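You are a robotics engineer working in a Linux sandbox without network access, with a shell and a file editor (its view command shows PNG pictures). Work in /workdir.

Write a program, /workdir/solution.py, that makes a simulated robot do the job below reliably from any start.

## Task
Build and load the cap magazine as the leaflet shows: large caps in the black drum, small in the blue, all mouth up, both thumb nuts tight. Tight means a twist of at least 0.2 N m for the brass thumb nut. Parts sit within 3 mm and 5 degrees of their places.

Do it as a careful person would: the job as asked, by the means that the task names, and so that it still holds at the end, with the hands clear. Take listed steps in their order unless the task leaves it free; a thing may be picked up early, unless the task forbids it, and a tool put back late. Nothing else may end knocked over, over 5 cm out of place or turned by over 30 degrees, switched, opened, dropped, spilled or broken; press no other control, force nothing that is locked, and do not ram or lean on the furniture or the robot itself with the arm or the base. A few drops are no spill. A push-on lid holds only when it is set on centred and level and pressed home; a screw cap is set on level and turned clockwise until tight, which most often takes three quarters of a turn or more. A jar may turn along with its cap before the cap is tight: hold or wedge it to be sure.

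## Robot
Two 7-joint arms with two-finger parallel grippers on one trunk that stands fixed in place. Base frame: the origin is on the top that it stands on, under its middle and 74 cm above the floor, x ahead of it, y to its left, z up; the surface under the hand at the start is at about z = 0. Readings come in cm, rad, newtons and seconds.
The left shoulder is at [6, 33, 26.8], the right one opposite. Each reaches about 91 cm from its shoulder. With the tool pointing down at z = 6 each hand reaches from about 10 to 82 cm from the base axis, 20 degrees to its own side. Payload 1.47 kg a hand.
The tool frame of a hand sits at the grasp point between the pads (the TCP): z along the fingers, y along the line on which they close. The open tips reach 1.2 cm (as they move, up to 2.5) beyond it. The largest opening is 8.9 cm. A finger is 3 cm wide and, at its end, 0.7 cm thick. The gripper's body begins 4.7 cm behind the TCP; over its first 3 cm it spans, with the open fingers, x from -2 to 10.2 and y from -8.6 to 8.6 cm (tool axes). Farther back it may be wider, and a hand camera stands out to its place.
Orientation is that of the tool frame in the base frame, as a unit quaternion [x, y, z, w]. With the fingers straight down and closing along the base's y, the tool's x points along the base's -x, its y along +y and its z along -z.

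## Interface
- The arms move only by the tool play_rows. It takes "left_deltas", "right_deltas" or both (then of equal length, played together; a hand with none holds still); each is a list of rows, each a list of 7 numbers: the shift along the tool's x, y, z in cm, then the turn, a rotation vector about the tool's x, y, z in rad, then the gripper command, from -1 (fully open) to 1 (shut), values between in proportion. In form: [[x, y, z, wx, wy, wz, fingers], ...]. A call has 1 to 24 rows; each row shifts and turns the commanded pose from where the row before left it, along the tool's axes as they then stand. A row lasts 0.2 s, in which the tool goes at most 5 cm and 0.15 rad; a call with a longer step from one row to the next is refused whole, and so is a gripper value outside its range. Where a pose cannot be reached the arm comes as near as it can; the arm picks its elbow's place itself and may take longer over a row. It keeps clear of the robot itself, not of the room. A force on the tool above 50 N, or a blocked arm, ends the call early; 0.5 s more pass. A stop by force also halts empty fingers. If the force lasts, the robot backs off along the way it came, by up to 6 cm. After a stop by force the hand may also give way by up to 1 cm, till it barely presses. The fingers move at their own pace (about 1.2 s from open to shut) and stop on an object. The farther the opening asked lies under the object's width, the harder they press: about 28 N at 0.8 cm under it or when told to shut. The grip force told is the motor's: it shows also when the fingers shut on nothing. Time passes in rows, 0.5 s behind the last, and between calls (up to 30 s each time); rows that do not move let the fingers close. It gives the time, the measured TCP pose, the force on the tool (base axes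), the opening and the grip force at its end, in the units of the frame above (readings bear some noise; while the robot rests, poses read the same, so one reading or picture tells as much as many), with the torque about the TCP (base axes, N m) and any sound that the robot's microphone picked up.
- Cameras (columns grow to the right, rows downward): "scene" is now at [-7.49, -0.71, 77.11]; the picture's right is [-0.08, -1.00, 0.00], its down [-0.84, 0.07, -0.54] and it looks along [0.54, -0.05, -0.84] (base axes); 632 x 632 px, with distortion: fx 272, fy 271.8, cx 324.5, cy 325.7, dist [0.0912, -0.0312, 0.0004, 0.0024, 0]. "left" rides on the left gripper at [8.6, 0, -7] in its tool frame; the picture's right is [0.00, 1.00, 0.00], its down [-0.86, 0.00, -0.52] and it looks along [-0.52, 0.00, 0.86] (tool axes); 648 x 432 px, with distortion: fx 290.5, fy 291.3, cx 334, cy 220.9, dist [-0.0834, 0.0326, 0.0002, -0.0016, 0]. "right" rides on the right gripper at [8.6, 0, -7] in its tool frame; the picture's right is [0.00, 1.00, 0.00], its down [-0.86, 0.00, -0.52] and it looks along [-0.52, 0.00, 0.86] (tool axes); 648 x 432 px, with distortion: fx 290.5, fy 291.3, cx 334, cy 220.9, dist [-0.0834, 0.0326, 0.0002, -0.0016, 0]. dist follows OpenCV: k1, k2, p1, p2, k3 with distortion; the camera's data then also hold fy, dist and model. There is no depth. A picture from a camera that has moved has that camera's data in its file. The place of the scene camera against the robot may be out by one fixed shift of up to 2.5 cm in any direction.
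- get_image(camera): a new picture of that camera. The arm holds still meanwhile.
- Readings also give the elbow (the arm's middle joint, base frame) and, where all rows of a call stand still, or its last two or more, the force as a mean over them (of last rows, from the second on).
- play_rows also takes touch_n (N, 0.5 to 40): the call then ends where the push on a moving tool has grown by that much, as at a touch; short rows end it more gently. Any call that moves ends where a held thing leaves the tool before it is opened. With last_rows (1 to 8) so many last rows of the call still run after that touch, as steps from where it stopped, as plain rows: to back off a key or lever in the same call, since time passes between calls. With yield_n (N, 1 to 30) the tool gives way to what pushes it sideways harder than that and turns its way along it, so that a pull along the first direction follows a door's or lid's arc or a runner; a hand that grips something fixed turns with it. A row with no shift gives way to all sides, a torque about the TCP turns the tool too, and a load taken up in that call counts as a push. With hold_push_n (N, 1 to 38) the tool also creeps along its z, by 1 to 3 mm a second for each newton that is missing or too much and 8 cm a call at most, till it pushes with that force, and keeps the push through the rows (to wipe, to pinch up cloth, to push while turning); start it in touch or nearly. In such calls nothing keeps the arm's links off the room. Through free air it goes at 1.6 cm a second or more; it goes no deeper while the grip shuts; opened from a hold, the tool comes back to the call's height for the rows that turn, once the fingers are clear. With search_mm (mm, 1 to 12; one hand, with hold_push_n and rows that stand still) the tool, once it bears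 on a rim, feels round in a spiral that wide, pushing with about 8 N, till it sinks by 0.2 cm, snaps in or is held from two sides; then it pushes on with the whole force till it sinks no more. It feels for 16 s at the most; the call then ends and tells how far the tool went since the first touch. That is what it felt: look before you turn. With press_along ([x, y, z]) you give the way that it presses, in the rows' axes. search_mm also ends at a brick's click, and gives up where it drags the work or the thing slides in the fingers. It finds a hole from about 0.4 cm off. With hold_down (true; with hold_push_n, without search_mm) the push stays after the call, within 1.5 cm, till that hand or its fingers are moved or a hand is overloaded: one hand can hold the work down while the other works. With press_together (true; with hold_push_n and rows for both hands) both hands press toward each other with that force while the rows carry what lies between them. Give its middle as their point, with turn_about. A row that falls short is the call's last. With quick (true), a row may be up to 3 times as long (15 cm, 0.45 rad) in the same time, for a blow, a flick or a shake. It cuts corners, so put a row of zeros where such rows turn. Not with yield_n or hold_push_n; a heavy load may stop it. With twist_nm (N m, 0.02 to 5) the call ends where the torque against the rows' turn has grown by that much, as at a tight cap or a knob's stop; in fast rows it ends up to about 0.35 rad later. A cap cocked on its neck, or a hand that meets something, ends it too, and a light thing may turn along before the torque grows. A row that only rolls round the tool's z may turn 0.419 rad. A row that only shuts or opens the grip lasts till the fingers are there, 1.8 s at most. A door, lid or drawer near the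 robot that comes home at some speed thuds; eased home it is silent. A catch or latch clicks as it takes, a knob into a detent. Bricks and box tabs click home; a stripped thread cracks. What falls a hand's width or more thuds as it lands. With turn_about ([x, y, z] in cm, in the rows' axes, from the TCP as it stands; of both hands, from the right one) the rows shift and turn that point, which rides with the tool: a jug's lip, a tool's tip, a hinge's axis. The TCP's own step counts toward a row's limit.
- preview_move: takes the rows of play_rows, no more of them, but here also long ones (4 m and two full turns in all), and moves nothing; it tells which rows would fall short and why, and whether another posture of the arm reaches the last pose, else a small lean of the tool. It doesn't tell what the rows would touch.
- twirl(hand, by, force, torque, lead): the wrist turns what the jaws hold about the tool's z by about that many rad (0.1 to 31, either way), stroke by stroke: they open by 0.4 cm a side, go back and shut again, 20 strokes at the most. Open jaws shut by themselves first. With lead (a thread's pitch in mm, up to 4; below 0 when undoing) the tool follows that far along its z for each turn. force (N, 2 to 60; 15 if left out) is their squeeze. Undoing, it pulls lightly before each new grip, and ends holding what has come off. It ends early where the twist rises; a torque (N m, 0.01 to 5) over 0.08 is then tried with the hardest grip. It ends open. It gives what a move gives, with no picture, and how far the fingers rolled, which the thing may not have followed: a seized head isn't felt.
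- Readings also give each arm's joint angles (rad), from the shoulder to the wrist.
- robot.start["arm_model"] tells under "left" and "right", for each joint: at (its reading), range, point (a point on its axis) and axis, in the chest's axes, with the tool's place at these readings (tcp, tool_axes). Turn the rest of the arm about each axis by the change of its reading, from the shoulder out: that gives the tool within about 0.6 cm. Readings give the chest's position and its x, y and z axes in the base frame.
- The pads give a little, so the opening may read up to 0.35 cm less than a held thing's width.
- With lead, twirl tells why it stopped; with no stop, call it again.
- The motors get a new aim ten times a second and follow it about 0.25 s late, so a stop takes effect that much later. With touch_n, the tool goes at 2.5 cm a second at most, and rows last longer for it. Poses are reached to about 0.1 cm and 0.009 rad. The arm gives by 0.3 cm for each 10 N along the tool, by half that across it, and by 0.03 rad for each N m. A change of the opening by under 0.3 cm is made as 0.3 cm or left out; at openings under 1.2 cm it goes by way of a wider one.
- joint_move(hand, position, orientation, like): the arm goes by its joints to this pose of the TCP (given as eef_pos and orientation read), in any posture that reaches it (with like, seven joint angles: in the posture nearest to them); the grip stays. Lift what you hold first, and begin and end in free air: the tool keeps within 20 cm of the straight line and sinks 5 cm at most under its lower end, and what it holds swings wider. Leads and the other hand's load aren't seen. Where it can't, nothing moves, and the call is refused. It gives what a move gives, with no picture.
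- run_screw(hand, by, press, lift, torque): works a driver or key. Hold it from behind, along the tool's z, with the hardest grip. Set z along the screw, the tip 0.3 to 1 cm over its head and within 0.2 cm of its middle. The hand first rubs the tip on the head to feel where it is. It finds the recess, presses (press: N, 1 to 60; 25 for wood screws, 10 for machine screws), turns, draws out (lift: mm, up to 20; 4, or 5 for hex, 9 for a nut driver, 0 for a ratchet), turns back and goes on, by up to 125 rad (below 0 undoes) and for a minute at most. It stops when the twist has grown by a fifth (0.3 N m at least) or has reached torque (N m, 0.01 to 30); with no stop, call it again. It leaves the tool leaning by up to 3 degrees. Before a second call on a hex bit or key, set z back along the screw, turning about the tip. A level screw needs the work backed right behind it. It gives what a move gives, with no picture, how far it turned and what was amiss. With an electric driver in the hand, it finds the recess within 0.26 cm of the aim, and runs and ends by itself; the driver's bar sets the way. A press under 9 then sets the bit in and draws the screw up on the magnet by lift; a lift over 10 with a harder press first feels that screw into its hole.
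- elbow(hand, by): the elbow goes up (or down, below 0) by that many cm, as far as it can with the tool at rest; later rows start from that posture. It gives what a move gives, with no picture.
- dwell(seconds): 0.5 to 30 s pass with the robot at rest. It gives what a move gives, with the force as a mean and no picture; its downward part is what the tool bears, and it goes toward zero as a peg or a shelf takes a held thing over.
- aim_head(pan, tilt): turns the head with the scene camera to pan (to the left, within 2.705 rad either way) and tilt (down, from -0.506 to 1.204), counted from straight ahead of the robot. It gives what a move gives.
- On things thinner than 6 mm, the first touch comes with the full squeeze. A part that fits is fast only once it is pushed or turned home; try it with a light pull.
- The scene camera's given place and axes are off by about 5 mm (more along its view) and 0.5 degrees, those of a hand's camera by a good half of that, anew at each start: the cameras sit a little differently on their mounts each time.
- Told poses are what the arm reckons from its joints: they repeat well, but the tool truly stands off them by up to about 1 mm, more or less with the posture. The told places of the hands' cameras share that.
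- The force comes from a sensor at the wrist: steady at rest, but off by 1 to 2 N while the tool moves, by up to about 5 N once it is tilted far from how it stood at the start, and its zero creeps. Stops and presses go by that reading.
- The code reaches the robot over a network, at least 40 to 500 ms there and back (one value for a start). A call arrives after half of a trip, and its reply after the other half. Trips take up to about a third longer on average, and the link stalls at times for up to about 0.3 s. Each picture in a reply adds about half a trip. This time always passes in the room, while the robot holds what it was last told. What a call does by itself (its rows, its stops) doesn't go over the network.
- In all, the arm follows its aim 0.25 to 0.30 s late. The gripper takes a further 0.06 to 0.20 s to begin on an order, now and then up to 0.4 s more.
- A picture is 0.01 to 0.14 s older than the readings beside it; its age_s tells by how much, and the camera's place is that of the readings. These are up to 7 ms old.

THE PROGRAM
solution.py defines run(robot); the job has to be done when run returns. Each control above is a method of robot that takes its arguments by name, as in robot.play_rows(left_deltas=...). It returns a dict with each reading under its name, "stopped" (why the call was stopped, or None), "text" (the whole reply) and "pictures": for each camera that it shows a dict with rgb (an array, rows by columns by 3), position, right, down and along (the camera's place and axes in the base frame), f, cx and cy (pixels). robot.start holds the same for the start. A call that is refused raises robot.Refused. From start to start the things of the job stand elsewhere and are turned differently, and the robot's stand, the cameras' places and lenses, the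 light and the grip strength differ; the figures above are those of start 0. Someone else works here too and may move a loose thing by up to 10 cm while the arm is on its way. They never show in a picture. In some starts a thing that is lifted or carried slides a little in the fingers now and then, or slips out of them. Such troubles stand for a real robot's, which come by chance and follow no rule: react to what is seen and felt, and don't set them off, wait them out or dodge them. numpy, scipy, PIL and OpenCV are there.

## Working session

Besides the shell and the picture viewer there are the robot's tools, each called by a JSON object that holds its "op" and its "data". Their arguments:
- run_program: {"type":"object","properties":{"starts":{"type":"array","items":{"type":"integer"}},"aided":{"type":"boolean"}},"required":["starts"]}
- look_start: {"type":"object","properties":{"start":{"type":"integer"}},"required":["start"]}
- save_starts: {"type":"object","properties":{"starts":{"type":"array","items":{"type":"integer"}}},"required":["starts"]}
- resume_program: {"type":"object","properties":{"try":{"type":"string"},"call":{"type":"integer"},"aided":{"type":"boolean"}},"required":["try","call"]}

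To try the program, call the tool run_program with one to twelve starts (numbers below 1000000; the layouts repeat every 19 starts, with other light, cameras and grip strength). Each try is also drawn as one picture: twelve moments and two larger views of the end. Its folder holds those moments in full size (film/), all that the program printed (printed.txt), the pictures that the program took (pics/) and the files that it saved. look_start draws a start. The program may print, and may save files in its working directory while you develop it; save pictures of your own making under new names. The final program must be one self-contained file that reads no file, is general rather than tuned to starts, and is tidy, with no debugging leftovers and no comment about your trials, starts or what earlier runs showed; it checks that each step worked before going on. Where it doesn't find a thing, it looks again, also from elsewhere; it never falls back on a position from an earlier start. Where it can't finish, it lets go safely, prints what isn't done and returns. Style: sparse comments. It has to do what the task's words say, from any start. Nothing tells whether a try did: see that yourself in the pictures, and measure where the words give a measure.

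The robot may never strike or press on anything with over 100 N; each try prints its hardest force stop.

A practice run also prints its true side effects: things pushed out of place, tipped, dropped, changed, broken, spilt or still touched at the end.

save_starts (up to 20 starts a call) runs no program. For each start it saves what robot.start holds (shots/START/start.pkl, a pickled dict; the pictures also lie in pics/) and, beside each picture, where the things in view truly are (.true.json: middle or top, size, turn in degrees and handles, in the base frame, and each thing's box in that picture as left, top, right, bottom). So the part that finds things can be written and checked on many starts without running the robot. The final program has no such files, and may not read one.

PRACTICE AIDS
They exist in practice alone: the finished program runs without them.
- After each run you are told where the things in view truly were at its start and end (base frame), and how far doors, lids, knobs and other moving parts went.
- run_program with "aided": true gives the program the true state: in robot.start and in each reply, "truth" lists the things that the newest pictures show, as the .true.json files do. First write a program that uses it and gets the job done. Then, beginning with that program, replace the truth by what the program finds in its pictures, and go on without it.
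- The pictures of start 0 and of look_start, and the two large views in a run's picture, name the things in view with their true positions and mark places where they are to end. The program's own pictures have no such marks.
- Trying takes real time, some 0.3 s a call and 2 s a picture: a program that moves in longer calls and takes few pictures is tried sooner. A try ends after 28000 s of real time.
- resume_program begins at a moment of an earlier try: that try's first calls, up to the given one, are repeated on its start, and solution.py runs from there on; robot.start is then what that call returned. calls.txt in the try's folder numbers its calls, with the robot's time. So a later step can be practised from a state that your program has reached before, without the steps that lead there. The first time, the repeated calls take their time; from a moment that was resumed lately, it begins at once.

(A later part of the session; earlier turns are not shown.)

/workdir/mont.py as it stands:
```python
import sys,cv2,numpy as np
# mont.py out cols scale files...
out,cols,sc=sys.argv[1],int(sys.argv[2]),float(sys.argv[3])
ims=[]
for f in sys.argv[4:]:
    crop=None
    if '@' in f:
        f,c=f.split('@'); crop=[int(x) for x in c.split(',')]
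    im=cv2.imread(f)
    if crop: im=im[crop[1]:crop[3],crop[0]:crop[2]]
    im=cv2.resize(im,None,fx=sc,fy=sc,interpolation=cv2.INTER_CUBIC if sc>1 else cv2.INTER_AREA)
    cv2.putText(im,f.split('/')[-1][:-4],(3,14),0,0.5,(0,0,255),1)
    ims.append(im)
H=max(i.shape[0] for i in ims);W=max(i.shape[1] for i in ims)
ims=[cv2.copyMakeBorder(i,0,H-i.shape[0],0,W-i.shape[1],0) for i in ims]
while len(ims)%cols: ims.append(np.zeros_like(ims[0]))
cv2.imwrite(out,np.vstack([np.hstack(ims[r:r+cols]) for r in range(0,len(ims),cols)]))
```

```bash
cd /workdir; head -75 runs/003_start5/printed.txt | cut -c1-230 | grep -v '^pic'; python3 -c "
import json,pickle
for s in (0,19,5,24,12,31,100012):
    th=json.load(open(f'shots/{s}/pics/000_scene.true.json'))['things']
    d=pickle.load(open(f'shots/{s}/start.pkl','rb'))
    print(s,s%19,[(t['centre'][:2],t['yaw']) for t in th[:5]],d['left_eef_pos'],d['pictures']['left']['f'],d['pictures']['left']['dist'])
"
```

```text
move right [ 35 -40  25] err [-0.08 -0.04 -0.01] [0.004 0.    0.   ] None t 2.0 w 8.87 F [0.1, 0.0, 0.2] [0.763, -0.909, -0.749, 2.487, -0.569, 1.435, -2.812]
move left [25 40 12] err [-0.05 -0.09 -0.01] [-0.002  0.    -0.002] None t 4.4 w 8.87 F [0.0, 0.0, 0.4] [0.363, -1.208, -0.81, 3.014, -0.778, 1.297, -2.876]
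move left [25 40 12] err [-0.02 -0.06  0.03] [ 0.     0.    -0.002] None t 5.2 w 8.87 F [-0.1, 0.0, 0.1] [0.365, -1.206, -0.808, 3.012, -0.777, 1.297, -2.875]
move left [25 40 12] err [-0.02 -0.06  0.03] [ 0.     0.    -0.002] None t 5.9 w 8.87 F [0.0, 0.0, 0.1] [0.365, -1.206, -0.808, 3.012, -0.777, 1.297, -2.875]
move left [25 40 12] err [-0.02 -0.06  0.03] [ 0.     0.    -0.002] None t 6.7 w 8.87 F [0.0, 0.0, 0.3] [0.365, -1.206, -0.808, 3.012, -0.777, 1.297, -2.875]
move left [25 40 12] err [-0.02 -0.06  0.03] [ 0.     0.    -0.002] None t 8.5 w 8.87 F [0.2, -0.2, 0.3] [0.365, -1.206, -0.808, 3.012, -0.777, 1.297, -2.875]
move left [25.03 40.   12.  ] err [-0.04 -0.08  0.03] [ 0.     0.    -0.002] None t 9.3 w 8.87 F [-0.1, 0.1, 0.0] [0.386, -1.223, -0.826, 3.009, -0.794, 1.314, -2.859]
move left [25.06 40.   12.  ] err [-0.08 -0.07  0.03] [ 0.     0.002 -0.002] None t 10.1 w 8.87 F [0.0, 0.1, 0.0] [0.386, -1.222, -0.824, 3.009, -0.794, 1.314, -2.859]
move left [25.09 40.   12.  ] err [-0.01 -0.04  0.  ] [ 0.     0.    -0.002] None t 10.9 w 8.87 F [-0.3, -0.1, 0.2] [0.389, -1.216, -0.827, 3.007, -0.796, 1.311, -2.857]
move left [25.   40.   11.95] err [-0.01 -0.05  0.06] [ 0.     0.    -0.002] None t 11.7 w 8.87 F [-0.1, -0.2, 0.1] [0.384, -1.223, -0.824, 3.011, -0.794, 1.314, -2.859]
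move left [25.  40.  11.9] err [ 0.   -0.05 -0.02] [ 0.     0.002 -0.002] None t 12.4 w 8.87 F [0.2, -0.1, 0.1] [0.384, -1.22, -0.829, 3.012, -0.798, 1.311, -2.859]
move left [20 15  8] err [ 0.   -0.03  0.01] [ 0.003 -0.002 -0.004] None t 15.0 w 8.87 F [0.1, 0.0, 0.3] [1.677, -0.909, -0.965, 2.995, -0.885, 1.002, -2.808]
move left [18.  16.   3.5] err [0.04 0.03 0.05] [ 0.002 -0.001 -0.001] None t 16.1 w 8.87 F [0.1, -0.1, 0.3] [1.684, -0.763, -1.1, 3.086, -1.051, 0.792, -2.728]
move left [18 16  0] err [-0.01  0.01  1.22] [ 0.001 -0.003 -0.003] stopped in row 14 (left hand): the force on the tool changed by as much as was asked; the commanded pose now lies on the row's line, as far along as the tool got 
time_s: 19.5
left_eef_pos: [17.99, 16.01, 1.22]
left_orientation: [0.566, 0.825, 0.001, 0.001]
left_ft_force: [0.8, -0.2, 0.7]
left_wrist_torque: [0.0, 0.09, 0.01]
left_width: 8.87
left_gripper_force: 0.0
left_joint angles: [1.778, -0.574, -1.23, 3.075, -1.14, 0.602, -2.674]
left_elbow: [13.79, 46.11, 52.3]
right_eef_pos: [34.95, -39.94, 25.03]
right_orientation: [0.0, 1.0, 0.0, 0.0]
right_ft_force: [-0.3, 0.1, 0.3]
right_wrist_torque: [-0.01, -0.05, 0.01]
right_width: 8.87
right_gripper_force: 0.0
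right_joint angles: [0.763, -0.908, -0.745, 2.487, -0.569, 1.435, -2.808]
right_elbow: [-6.51, -49.9, 47.91]
left joints allow a turn about the tool's z of: [0.524, -6.283]
chest position: [-0.0, 0.01, 26.8]
chest axes: [[1.0, 0.0, 0.0], [0.0, 1.0, 0.0], [0.0, 0.0, 1.0]]
head pan, tilt: [0.033, 1.072]
stopped in row 14 (left hand): the force on the tool changed by as much as was asked; the commanded pose now lies on the row's line, as far along as the tool got
move left [18 16  8] err [ 0.01  0.01 -0.04] [-0.004  0.005  0.006] None t 20.5 w 8.87 F [0.1, 0.3, -0.1] [1.613, -0.997, -0.902, 3.065, -0.862, 1.042, -2.794]
move left [20 15  8] err [ 0.06 -0.01 -0.02] [-0.001  0.006  0.006] None t 21.5 w 6.66 F [0.1, -0.3, 0.0] [1.667, -0.901, -0.965, 2.995, -0.873, 0.99, -2.817]
move left [18.  16.   3.5] err [0.   0.   0.05] [-0.001  0.006  0.006] None t 22.5 w 6.66 F [0.2, -0.3, 0.2] [1.681, -0.759, -1.103, 3.084, -1.042, 0.784, -2.733]
move left [18 16  0] err [-0.01 -0.01  1.96] [-0.002  0.004  0.006] stopped in row 10 (left hand): the force on the tool changed by as much as was asked; the commanded pose now lies on the row's line, as far along as the tool got 
[17.99, 15.99, 1.96]
move left [18 16  8] err [-0.03 -0.01 -0.04] [-0.001 -0.002 -0.003] None t 26.1 w 6.66 F [0.3, 0.4, 0.2] [1.613, -0.997, -0.897, 3.067, -0.862, 1.042, -2.8]
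move left [20 15  8] err [ 0.06 -0.05 -0.05] [-0.002  0.001 -0.003] None t 27.1 w 4.39 F [0.0, -0.1, 0.0] [1.665, -0.899, -0.962, 2.997, -0.878, 0.984, -2.82]
move left [18.  16.   3.5] err [0.03 0.03 0.03] [-0.002  0.001 -0.003] None t 28.2 w 4.39 F [0.0, -0.2, -0.2] [1.672, -0.75, -1.091, 3.087, -1.038, 0.777, -2.742]
move left [18 16  0] err [0.01 0.   2.35] [-0.001 -0.002 -0.003] stopped in row 8 (left hand): the force on the tool changed by as much as was asked; the commanded pose now lies on the row's line, as far along as the tool got t 30
[18.01, 16.0, 2.35]
move left [18 16  8] err [-0.01  0.    0.  ] [-0.001 -0.004 -0.003] None t 31.3 w 4.39 F [0.2, 0.0, -0.2] [1.607, -0.991, -0.887, 3.067, -0.855, 1.04, -2.801]
move left [20 15  8] err [0.08 0.   0.07] [ 0.004 -0.001 -0.003] None t 32.3 w 3.09 F [0.1, 0.1, -0.1] [1.662, -0.892, -0.949, 2.995, -0.864, 0.988, -2.826]
move left [18.  16.   3.5] err [ 0.   -0.02  0.06] [ 0.006  0.001 -0.003] None t 33.4 w 3.09 F [0.1, -0.1, -0.1] [1.676, -0.744, -1.08, 3.084, -1.028, 0.777, -2.74]
move left [18 16  0] err [-0.04  0.01  2.47] [ 0.004  0.002 -0.003] stopped in row 8 (left hand): the force on the tool changed by as much as was asked; the commanded pose now lies on the row's line, as far along as the tool got t
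[17.96, 16.01, 2.47]
move left [18 16  8] err [0.06 0.03 0.02] [-0.005 -0.004  0.006] None t 36.5 w 3.09 F [-0.2, -0.4, 0.0] [1.597, -0.995, -0.883, 3.07, -0.853, 1.037, -2.801]
move left [20 15  8] err [ 0.04 -0.01 -0.02] [-0.003 -0.001  0.006] None t 37.4 w 2.21 F [-0.3, -0.2, 0.0] [1.651, -0.894, -0.948, 3.002, -0.867, 0.977, -2.82]
move left [18.  16.   3.5] err [ 0.04 -0.01  0.04] [-0.003 -0.001  0.006] None t 38.5 w 2.21 F [-0.1, -0.4, 0.2] [1.665, -0.745, -1.08, 3.089, -1.035, 0.768, -2.735]
move left [18 16  0] err [ 0.05 -0.06  2.51] [-0.003 -0.001  0.006] stopped in row 7 (left hand): the force on the tool changed by as much as was asked; the commanded pose now lies on the row's line, as far along as the tool got t
[18.05, 15.94, 2.51]
move left [18 16  8] err [-0.01  0.1  -0.01] [-0.005 -0.004 -0.003] None t 41.5 w 2.21 F [-0.2, -0.3, 0.1] [1.593, -1.0, -0.883, 3.074, -0.855, 1.038, -2.81]
move left [20 15  8] err [ 0.01  0.02 -0.02] [ 0.003 -0.002 -0.003] None t 42.5 w 1.29 F [-0.1, -0.1, -0.1] [1.658, -0.887, -0.946, 2.998, -0.864, 0.981, -2.824]
move left [18.  16.   3.5] err [-0.05  0.07  0.04] [ 0.006 -0.002 -0.003] None t 43.5 w 1.29 F [-0.1, -0.3, 0.0] [1.669, -0.74, -1.073, 3.087, -1.025, 0.773, -2.742]
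move left [18 16  0] err [0.05 0.04 2.52] [ 0.003 -0.002 -0.003] stopped in row 8 (left hand): the force on the tool changed by as much as was asked; the commanded pose now lies on the row's line, as far along as the tool got t 45
[18.05, 16.04, 2.52]
move left [18 16  8] err [ 0.01  0.02 -0.03] [-0.004  0.001 -0.003] None t 46.6 w 1.29 F [0.2, -0.4, 0.0] [1.599, -0.99, -0.888, 3.068, -0.85, 1.033, -2.813]
move left [20 15  8] err [-0.03 -0.01  0.  ] [-0.001  0.006 -0.003] None t 47.6 w 0.0 F [-0.2, -0.2, -0.3] [1.653, -0.894, -0.948, 3.0, -0.86, 0.979, -2.833]
move left [18.  16.   3.5] err [-0.08  0.05  0.05] [-0.001  0.006 -0.001] None t 48.6 w 0.0 F [-0.2, -0.2, 0.4] [1.662, -0.745, -1.079, 3.091, -1.025, 0.77, -2.751]
move left [18 16  0] err [-0.02  0.01  2.42] [-0.002  0.004 -0.003] stopped in row 8 (left hand): the force on the tool changed by as much as was asked; the commanded pose now lies on the row's line, as far along as the tool got t
[17.98, 16.01, 2.42]
move left [18 16  8] err [-0.1   0.04  0.02] [-0.003 -0.008 -0.001] None t 51.8 w 0.0 F [-0.2, -0.4, 0.4] [1.593, -0.995, -0.871, 3.075, -0.85, 1.035, -2.803]
move left [33.12 -2.5  15.64] err [-0.01  0.03  0.04] [ 0.002 -0.006 -0.004] None t 54.6 w 8.87 F [-0.1, -0.1, 0.1] [2.114, 0.031, -1.199, 2.244, 0.03, 0.883, -2.248]
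0 0 [([20.9, 11.2], 180.0), ([45.6, -10.1], 92.0), ([22.3, -18.4], 61.0), ([41.0, -10.7], 107.0), ([13.6, -8.8], -150.0)] [37.26, 11.99, 33.76] 290.5 [-0.0834  0.0326  0.0002 -0.0016  0.    ]
19 0 [([20.9, 11.2], 180.0), ([45.6, -10.1], 92.0), ([22.3, -18.4], 61.0), ([41.0, -10.7], 107.0), ([13.6, -8.8], -150.0)] [36.92, 12.91, 34.51] 290.5 [-0.0834  0.0326  0.0002 -0.0016  0.    ]
5 5 [([49.6, 14.7], 93.0), ([36.3, 16.1], 28.0), ([33.0, 28.7], -63.0), ([26.5, 1.4], -176.0), ([29.7, 32.8], 15.0)] [41.16, 21.11, 31.28] 290.5 [-0.0834  0.0326  0.0002 -0.0016  0.    ]
24 5 [([49.6, 14.7], 93.0), ([36.3, 16.1], 28.0), ([33.0, 28.7], -63.0), ([26.5, 1.4], -176.0), ([29.7, 32.8], 15.0)] [36.9, 13.07, 31.26] 290.5 [-0.0834  0.0326  0.0002 -0.0016  0.    ]
12 12 [([18.6, 2.7], -165.0), ([36.5, 17.0], 145.0), ([33.9, 20.4], -92.0), ([41.4, 14.0], -40.0), ([0.5, 12.3], -100.0)] [42.69, 17.81, 30.47] 290.5 [-0.0834  0.0326  0.0002 -0.0016  0.    ]
31 12 [([18.6, 2.7], -165.0), ([36.4, 17.0], 145.0), ([33.9, 20.4], -92.0), ([41.4, 14.0], -40.0), ([0.5, 12.3], -100.0)] [34.21, 19.08, 33.57] 290.5 [-0.0834  0.0326  0.0002 -0.0016  0.    ]
100012 15 [([45.1, 22.5], 141.0), ([29.2, 32.1], 118.0), ([22.8, 7.1], -164.0), ([15.7, 28.5], -122.0), ([5.8, 12.2], -101.0)] [43.37, 16.23, 28.32] 290.5 [-0.0834  0.0326  0.0002 -0.0016  0.    ]
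```

```bash
cd /workdir
P=runs/003_start5/pics; ls $P/*.png | tr '\n' ' '; F=($(ls $P/*left.png)); G=($(ls $P/*right.png)); python3 mont.py tmp/a.png 3 1 ${F[2]} ${F[4]} ${F[6]} ${F[7]} ${G[2]} ${G[3]}
```

```text
runs/003_start5/pics/000_left.png runs/003_start5/pics/000_right.png runs/003_start5/pics/000_scene.png runs/003_start5/pics/015_left.png runs/003_start5/pics/022_left.png runs/003_start5/pics/028_left.png runs/003_start5/pics/034_left.png runs/003_start5/pics/040_left.png runs/003_start5/pics/046_left.png runs/003_start5/pics/052_left.png runs/003_start5/pics/058_left.png runs/003_start5/pics/060_left.png runs/003_start5/pics/062_left.png runs/003_start5/pics/065_left.png runs/003_start5/pics/067_left.png runs/003_start5/pics/069_left.png runs/003_start5/pics/071_left.png runs/003_start5/pics/073_left.png runs/003_start5/pics/076_left.png runs/003_start5/pics/078_left.png runs/003_start5/pics/087_right.png runs/003_start5/pics/089_right.png runs/003_start5/pics/092_right.png runs/003_start5/pics/094_right.png runs/003_start5/pics/096_right.png runs/003_start5/pics/097_scene.png 
```

View /workdir/tmp/a.png

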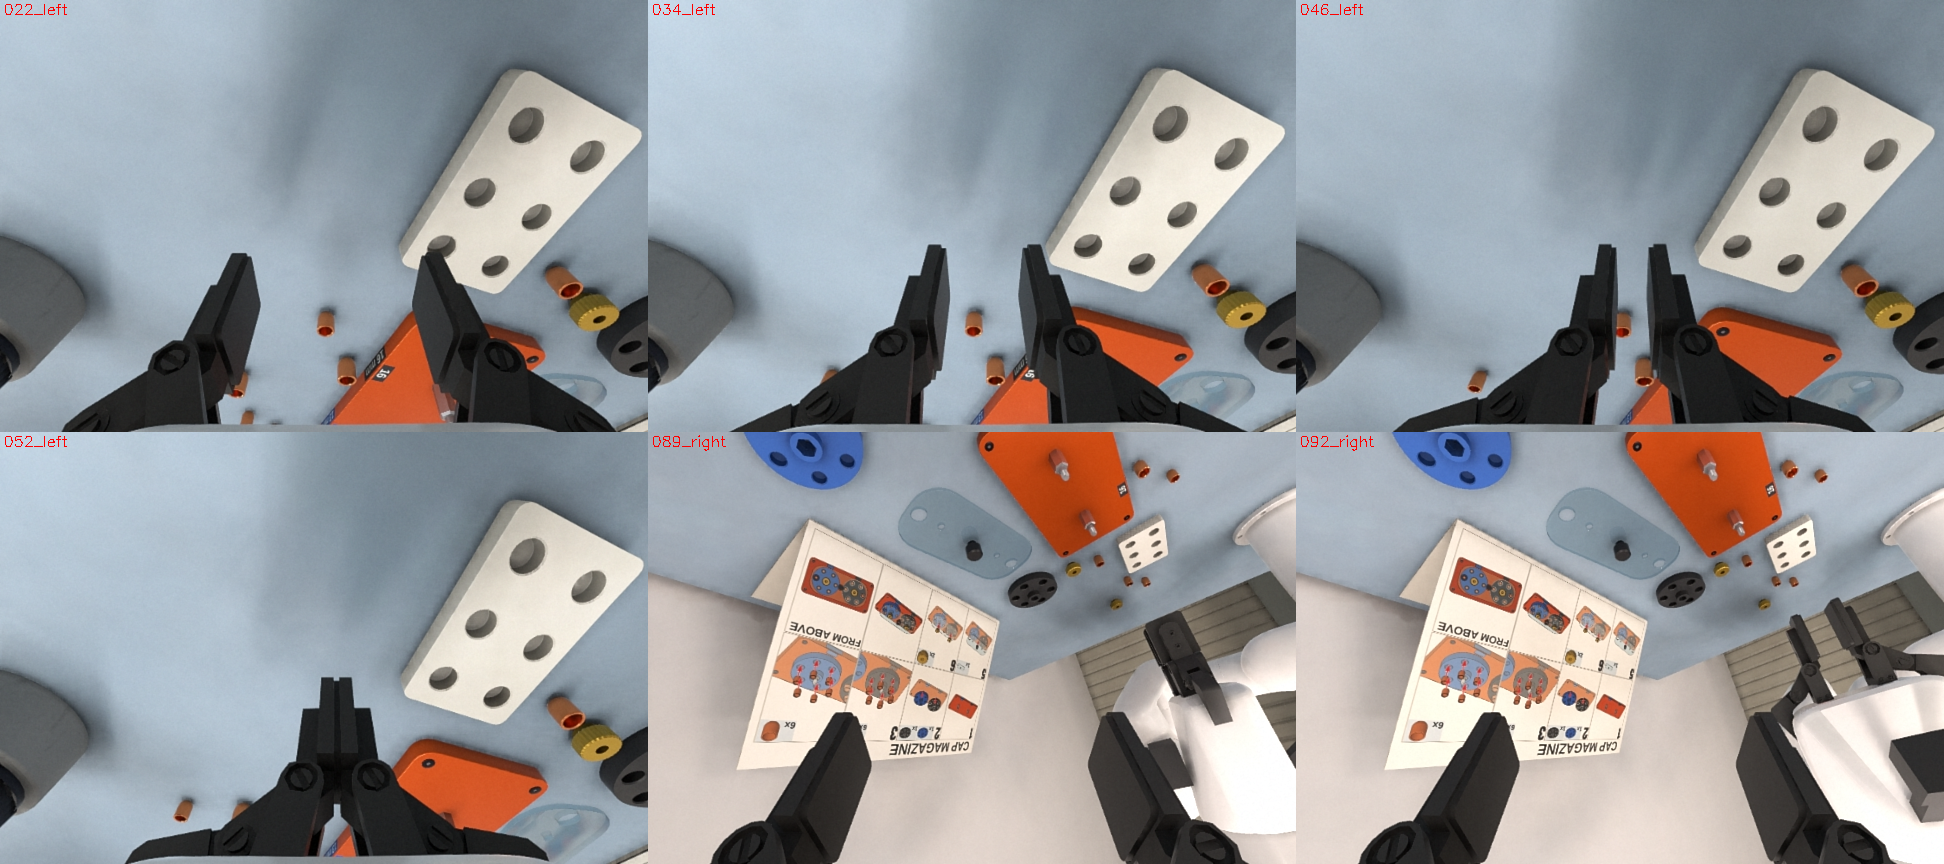

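View /workdir/runs/003_start5/film.png

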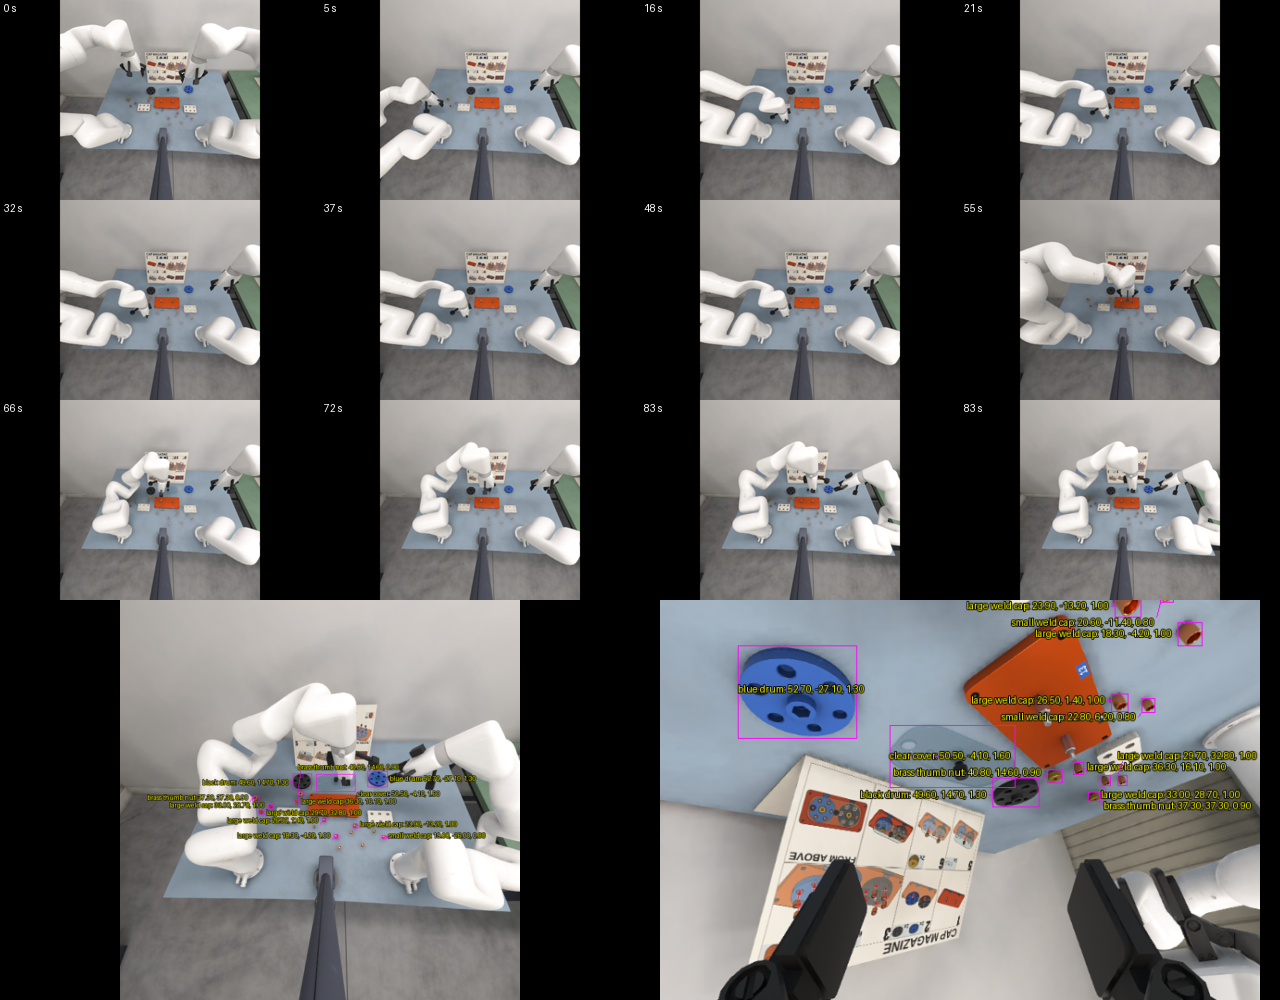

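```bash
cd /workdir; cat > vis0.py <<'EOF'
import numpy as np, cv2, json, glob, pickle
from scipy.spatial.transform import Rotation as Rot
from scipy.optimize import least_squares
from scipy import ndimage as ndi
class Cam:
    def __init__(s,f):
        s.name=f
        s.d=d=json.load(open(f[:-4]+'.json')); s.rgb=cv2.imread(f)[:,:,::-1].copy()
        s.C0=np.array(d['position']); s.R0=Rot.from_matrix(np.array([d['right'],d['down'],d['along']]).T).as_matrix()
        s.K=np.array([[d['f'],0,d['cx']],[0,d['fy'],d['cy']],[0,0,1]]); s.dist=np.array(d['dist'],float)
        s.fix(np.zeros(6))
    def fix(s,c):
        s.C=s.C0+s.R0@c[:3]; s.R=s.R0@Rot.from_rotvec(c[3:6]).as_matrix(); return s
    def px(s,P):
        q=(np.asarray(P,float)-s.C)@s.R; x,y=q[...,0]/q[...,2],q[...,1]/q[...,2]
        k1,k2,p1,p2,k3=s.dist; r=x*x+y*y; g=1+r*(k1+r*(k2+r*k3))
        return np.stack([s.K[0,0]*(x*g+2*p1*x*y+p2*(r+2*x*x))+s.K[0,2],s.K[1,1]*(y*g+p1*(r+2*y*y)+2*p2*x*y)+s.K[1,2]],-1)
    def ray(s,uv):
        n=cv2.undistortPointsIter(np.array(uv,float).reshape(-1,1,2),s.K,s.dist,None,None,(3,30,1e-9))[:,0]
        return np.c_[n,np.ones(len(n))]@s.R.T
    def hit(s,uv,z):
        d=s.ray(uv); return s.C+d*((z-s.C[2])/d[:,2])[:,None]
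    def ortho(s,c,z,half,res):
        g=np.arange(-half,half,res); X,Y=np.meshgrid(g,g,indexing='ij')
        uv=s.px(np.stack([c[0]-X,c[1]-Y,X*0+z],-1)).astype(np.float32)
        return cv2.remap(s.rgb,uv[...,0],uv[...,1],cv2.INTER_CUBIC)
EOF
cat > geo1.py <<'EOF'
from vis0 import *
def screws(c):
    f=c.rgb.astype(float); o=(f[...,0]>1.9*f[...,1])&(f[...,0]>70)
    lab,n=ndi.label(o); big=lab==1+np.argmax(ndi.sum(o,lab,range(1,n+1)))
    out=[]
    lab,n=ndi.label(ndi.binary_fill_holes(big)&~big)
    for i in range(1,n+1):
        m=lab==i
        if 40<m.sum()<900 and np.median(f[m].max(1))<75:
            v,u=np.nonzero(m); out.append((u.mean(),v.mean(),m.sum()))
    return out
for run in ('002_start5','003_start5'):
    obs=[]
    for f in sorted(glob.glob(f'runs/{run}/pics/*left.png')):
        c=Cam(f)
        for u,v,a in screws(c):
            p=c.hit([(u,v)],1.6)[0]
            if abs(abs(p[0]-37)-5.8)<1.5 and abs(abs(p[1]+2.5)-11.7)<1.5: obs.append((c,np.array([u,v]),np.sign(p[0]-37),np.sign(p[1]+2.5)))
    def res(x):
        r=[]
        for c,uv,sx,sy in obs:
            c.fix(x[:6]); R=Rot.from_euler('z',x[9]).as_matrix()
            r+=list(c.px(x[6:9]+R@[sx*x[10],sy*x[11],0])-uv)
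        return np.r_[r,x[:3]/0.3*.5,x[3:6]/0.005*.5]
    s=least_squares(res,[0,0,0,0,0,0,37,-2.5,1.6,0,5.8,11.7],loss='soft_l1')
    print(run,len(obs),np.round(s.x,3),np.std(s.fun[:-6]))
    np.save(f'tmp/cal_{run}.npy',s.x)
EOF
python3 geo1.py
```

```text
002_start5 0 [ 0.   0.   0.   0.   0.   0.  37.  -2.5  1.6  0.   5.8 11.7] nan
003_start5 0 [ 0.   0.   0.   0.   0.   0.  37.  -2.5  1.6  0.   5.8 11.7] nan
numpy/_core/_methods.py:222: RuntimeWarning: Degrees of freedom <= 0 for slice
  ret = _var(a, axis=axis, dtype=dtype, out=out, ddof=ddof,
numpy/_core/_methods.py:180: RuntimeWarning: invalid value encountered in divide
  arrmean = um.true_divide(arrmean, div, out=arrmean,
numpy/_core/_methods.py:214: RuntimeWarning: invalid value encountered in scalar divide
  ret = ret.dtype.type(ret / rcount)
```

```bash
cd /workdir; python3 - <<'EOF'
import re
src=open('geo1.py').read().split("for run in")[0]
exec(src)
for f in ['runs/002_start5/pics/025_left.png','runs/002_start5/pics/037_left.png','runs/003_start5/pics/058_left.png']:
    c=Cam(f)
    for u,v,a in screws(c): print(f[-12:],round(u),round(v),a,c.hit([(u,v)],1.6)[0].round(2))
EOF
```

```text
025_left.png 455 30 357 [29.49  8.51  1.6 ]
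025_left.png 423 220 142 [39.59  8.52  1.6 ]
025_left.png 73 220 116 [ 39.68 -14.08   1.6 ]
037_left.png 475 167 105 [29.42  8.55  1.6 ]
037_left.png 164 168 95 [ 29.47 -14.4    1.6 ]
058_left.png 405 118 441 [28.9   2.56  1.6 ]
058_left.png 484 127 115 [29.38  8.43  1.6 ]
058_left.png 171 128 103 [ 29.44 -14.32   1.6 ]
058_left.png 455 241 53 [39.55  8.46  1.6 ]
058_left.png 203 243 49 [ 39.66 -14.3    1.6 ]
```

```bash
cd /workdir; sed -i 's/abs(p\[0\]-37)-5.8)/abs(p[0]-34.5)-5.1)/; s/abs(p\[1\]+2.5)-11.7)/abs(p[1]+3)-11.4)/; s/np.sign(p\[0\]-37)/np.sign(p[0]-34.5)/; s/0,37,-2.5,1.6,0,5.8,11.7/0,34.5,-3,1.6,0,5.1,11.4/' geo1.py; python3 geo1.py; cat > geo2.py <<'EOF'
from vis0 import *
cal=np.load('tmp/cal_002_start5.npy')
def C(n): return Cam(f'runs/002_start5/pics/{n:03d}_left.png').fix(cal[:6])
def show(items,out,cols=3):
    ims=[]
    for c,xy,z,half in items:
        res=half/300; im=np.ascontiguousarray(c.ortho(xy,z,half,res)[:600,:600,::-1])
        step=1 if half<8 else 2
        for k in range(-int(half//step),int(half//step)+1):
            p=int(300+k*step/res)
            cv2.line(im,(p,0),(p,8),(0,0,255)); cv2.line(im,(0,p),(8,p),(0,0,255))
        cv2.putText(im,f'{c.name[-12:-4]} z{z} h{half}',(10,25),0,.6,(0,255,0),1)
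        ims.append(im)
    while len(ims)%cols: ims.append(ims[0]*0)
    cv2.imwrite(out,np.vstack([np.hstack(ims[i:i+cols]) for i in range(0,len(ims),cols)]))
def tri(obs):
    A=np.zeros((3,3));b=np.zeros(3)
    for c,uv in obs:
        d=c.ray([uv])[0]; d/=np.linalg.norm(d); M=np.eye(3)-np.outer(d,d); A+=M;b+=M@c.C
    p=np.linalg.solve(A,b); return p.round(2),[float(np.linalg.norm(c.px(p)-uv).round(1)) for c,uv in obs]
EOF
P=runs/002_start5/pics; python3 mont.py tmp/a.png 4 4 $P/025_left.png@50,100,170,200 $P/025_left.png@270,100,390,200 $P/027_left.png@250,100,370,200 $P/027_left.png@470,100,590,200 $P/039_left.png@140,60,260,160 $P/039_left.png@370,60,490,160 $P/032_left.png@0,290,120,390 $P/025_left.png@190,270,310,370 $P/039_left.png@520,110,640,210 $P/034_left.png@0,20,120,120 $P/037_left.png@0,0,120,100 $P/030_left.png@270,180,390,280
```

```text
002_start5 11 [ 1.6000e-02  3.3100e-01 -6.0000e-02 -2.0000e-03  0.0000e+00  4.0000e-03
  3.4966e+01 -2.8940e+00  1.4130e+00 -1.0000e-03  5.1910e+00  1.1600e+01] 0.19043159674703106
003_start5 24 [-2.1000e-02  3.6700e-01 -1.0600e-01 -0.0000e+00 -3.0000e-03  4.0000e-03
  3.4964e+01 -3.0160e+00  1.4640e+00 -2.0000e-03  5.2040e+00  1.1603e+01] 0.17595765605521424
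```

View /workdir/tmp/a.png

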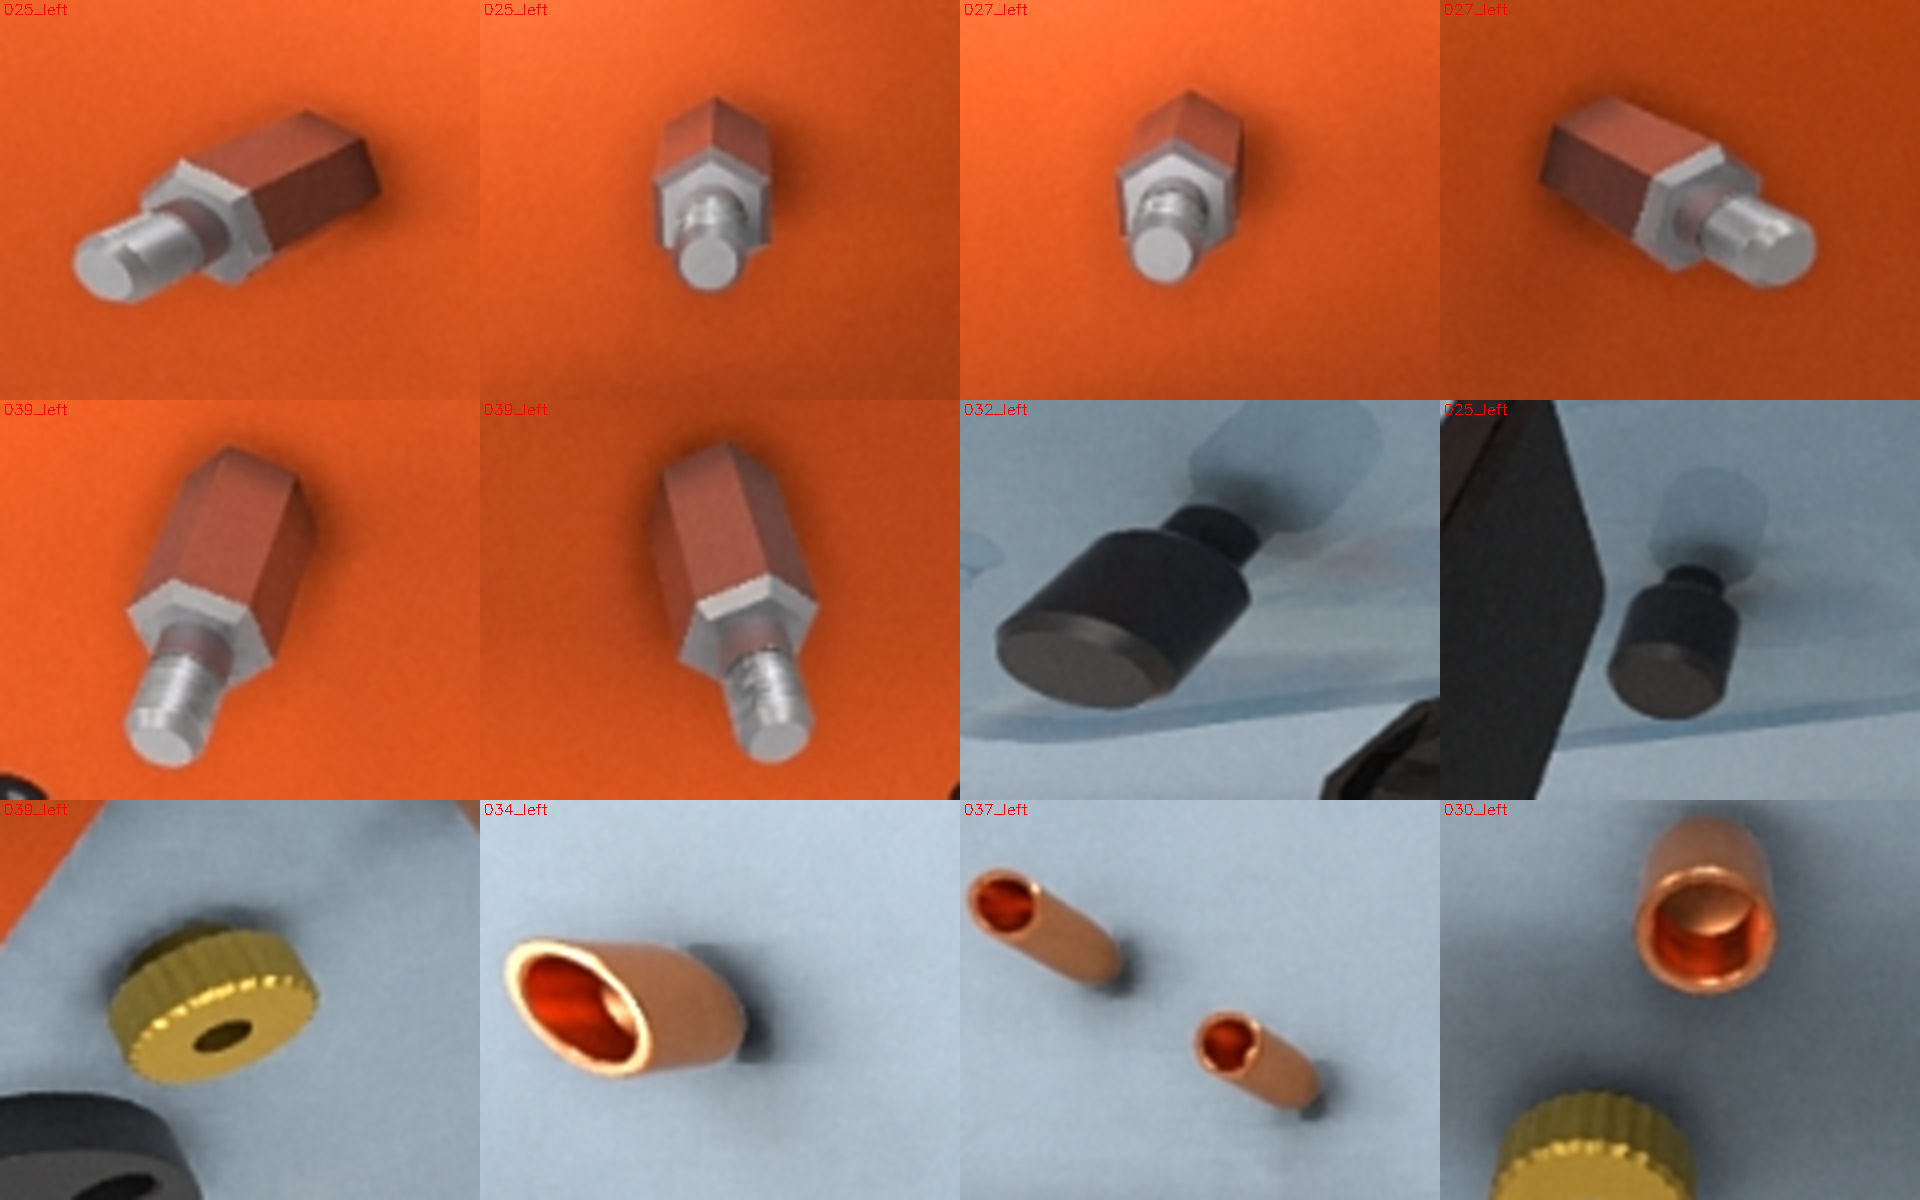

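```bash
cd /workdir; cat > geo3.py <<'EOF'
from geo2 import *
c25,c27,c39=C(25),C(27),C(39)
def z(x0,y0,u,v): return np.array([x0+u/4-.375,y0+v/4-.375])
print('studA',tri([(c25,z(50,100,104,268)),(c27,z(250,100,203,252)),(c39,z(140,60,165,345))]))
print('studB',tri([(c25,z(270,100,228,262)),(c27,z(470,100,345,254)),(c39,z(370,60,298,341))]))
print('hexA vertex top',tri([(c25,z(50,100,181,160)),(c27,z(250,100,213,135)),(c39,z(140,60,174,178))]))
print('hexA vertex foot',tri([(c25,z(50,100,307,109)),(c27,z(250,100,230,91)),(c39,z(140,60,230,45))]))
print('hexA vertex2 top',tri([(c25,z(50,100,247,190)),(c39,z(140,60,248,201))]))
print('hexA vertex2 foot',tri([(c25,z(50,100,366,139)),(c39,z(140,60,298,75))]))
show([(C(20),(49.6,14.7),1.4,6),(C(32),(49.6,14.7),1.4,6),(C(20),(49.6,14.7),2.6,3),(C(23),(50.5,-4.1),0.3,12),(C(32),(40.8,14.6),1.8,3),(C(32),(36.3,16.1),2.0,3)],'tmp/a.png')
EOF
python3 geo3.py
```

```text
studA (array([34.92, -8.44,  5.55]), [0.7, 0.9, 1.3])
studB (array([34.94,  2.7 ,  5.55]), [0.5, 1.2, 0.8])
hexA vertex top (array([34.15, -8.46,  3.86]), [0.4, 0.9, 0.9])
hexA vertex foot (array([34.17, -8.47,  1.4 ]), [0.2, 0.3, 0.6])
hexA vertex2 top (array([34.54, -7.78,  3.84]), [0.7, 0.7])
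hexA vertex2 foot (array([34.59, -7.75,  1.42]), [0.0, 0.0])
```

View /workdir/tmp/a.png

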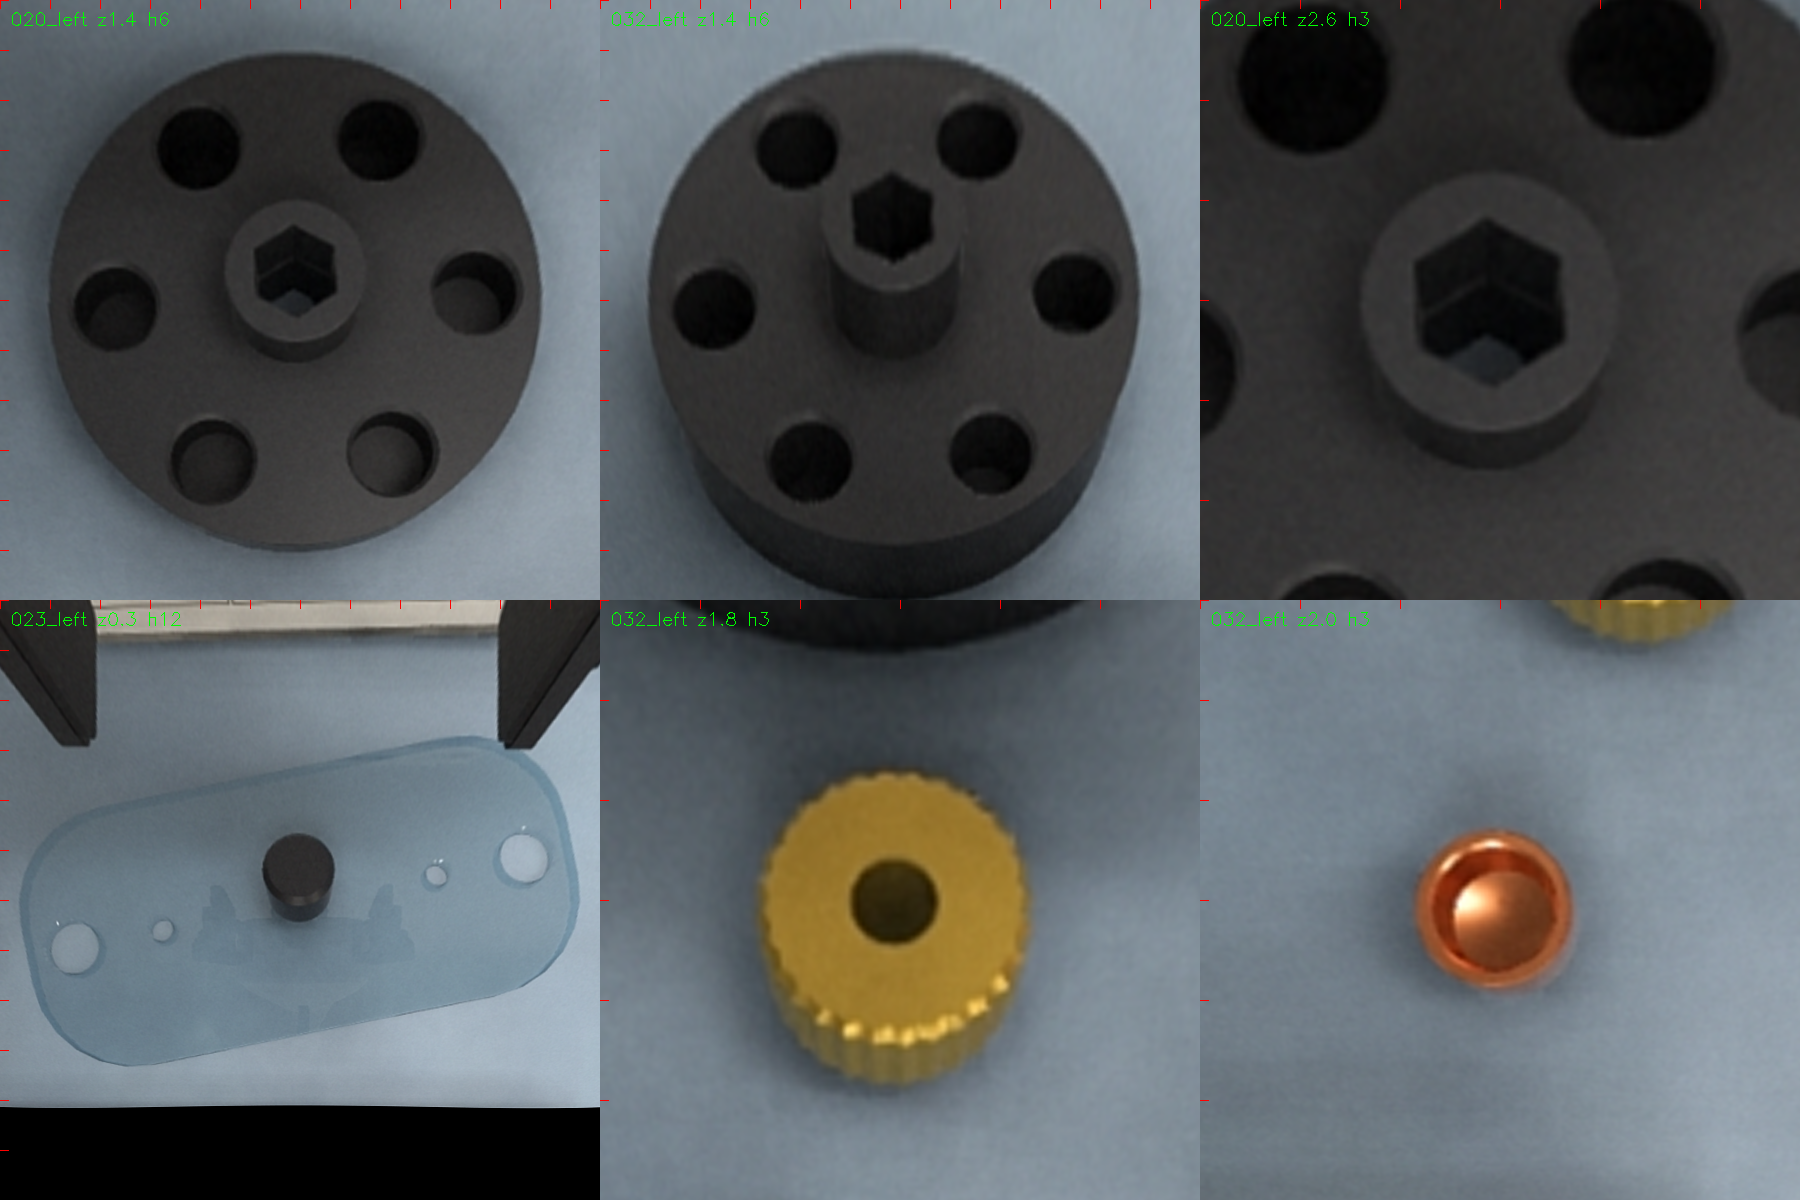

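```bash
cd /workdir
python3 - <<'EOF'
from vis0 import *
ims=[]
for s in (0,8,9,13,5,18):
    c=Cam(f'shots/{s}/pics/000_scene.png')
    im=np.ascontiguousarray(c.ortho((40,0),0,75,0.25)[:,:,::-1])
    for x in range(-30,120,10):
        p=int((115-x)*4); cv2.line(im,(0,p),(600,p),(0,180,0) if x%50 else (0,0,255),1); 
    for y in range(-70,80,10):
        p=int((75-y)*4); cv2.line(im,(p,0),(p,600),(0,180,0) if y%50 else (0,0,255),1)
    im=cv2.addWeighted(im,.35,np.ascontiguousarray(c.ortho((40,0),0,75,0.25)[:,:,::-1]),.65,0)
    cv2.putText(im,str(s),(5,25),0,1,(0,0,255),2); ims.append(im)
cv2.imwrite('tmp/a.png',np.vstack([np.hstack(ims[:3]),np.hstack(ims[3:])]))
EOF
```

```text
(no output)
```

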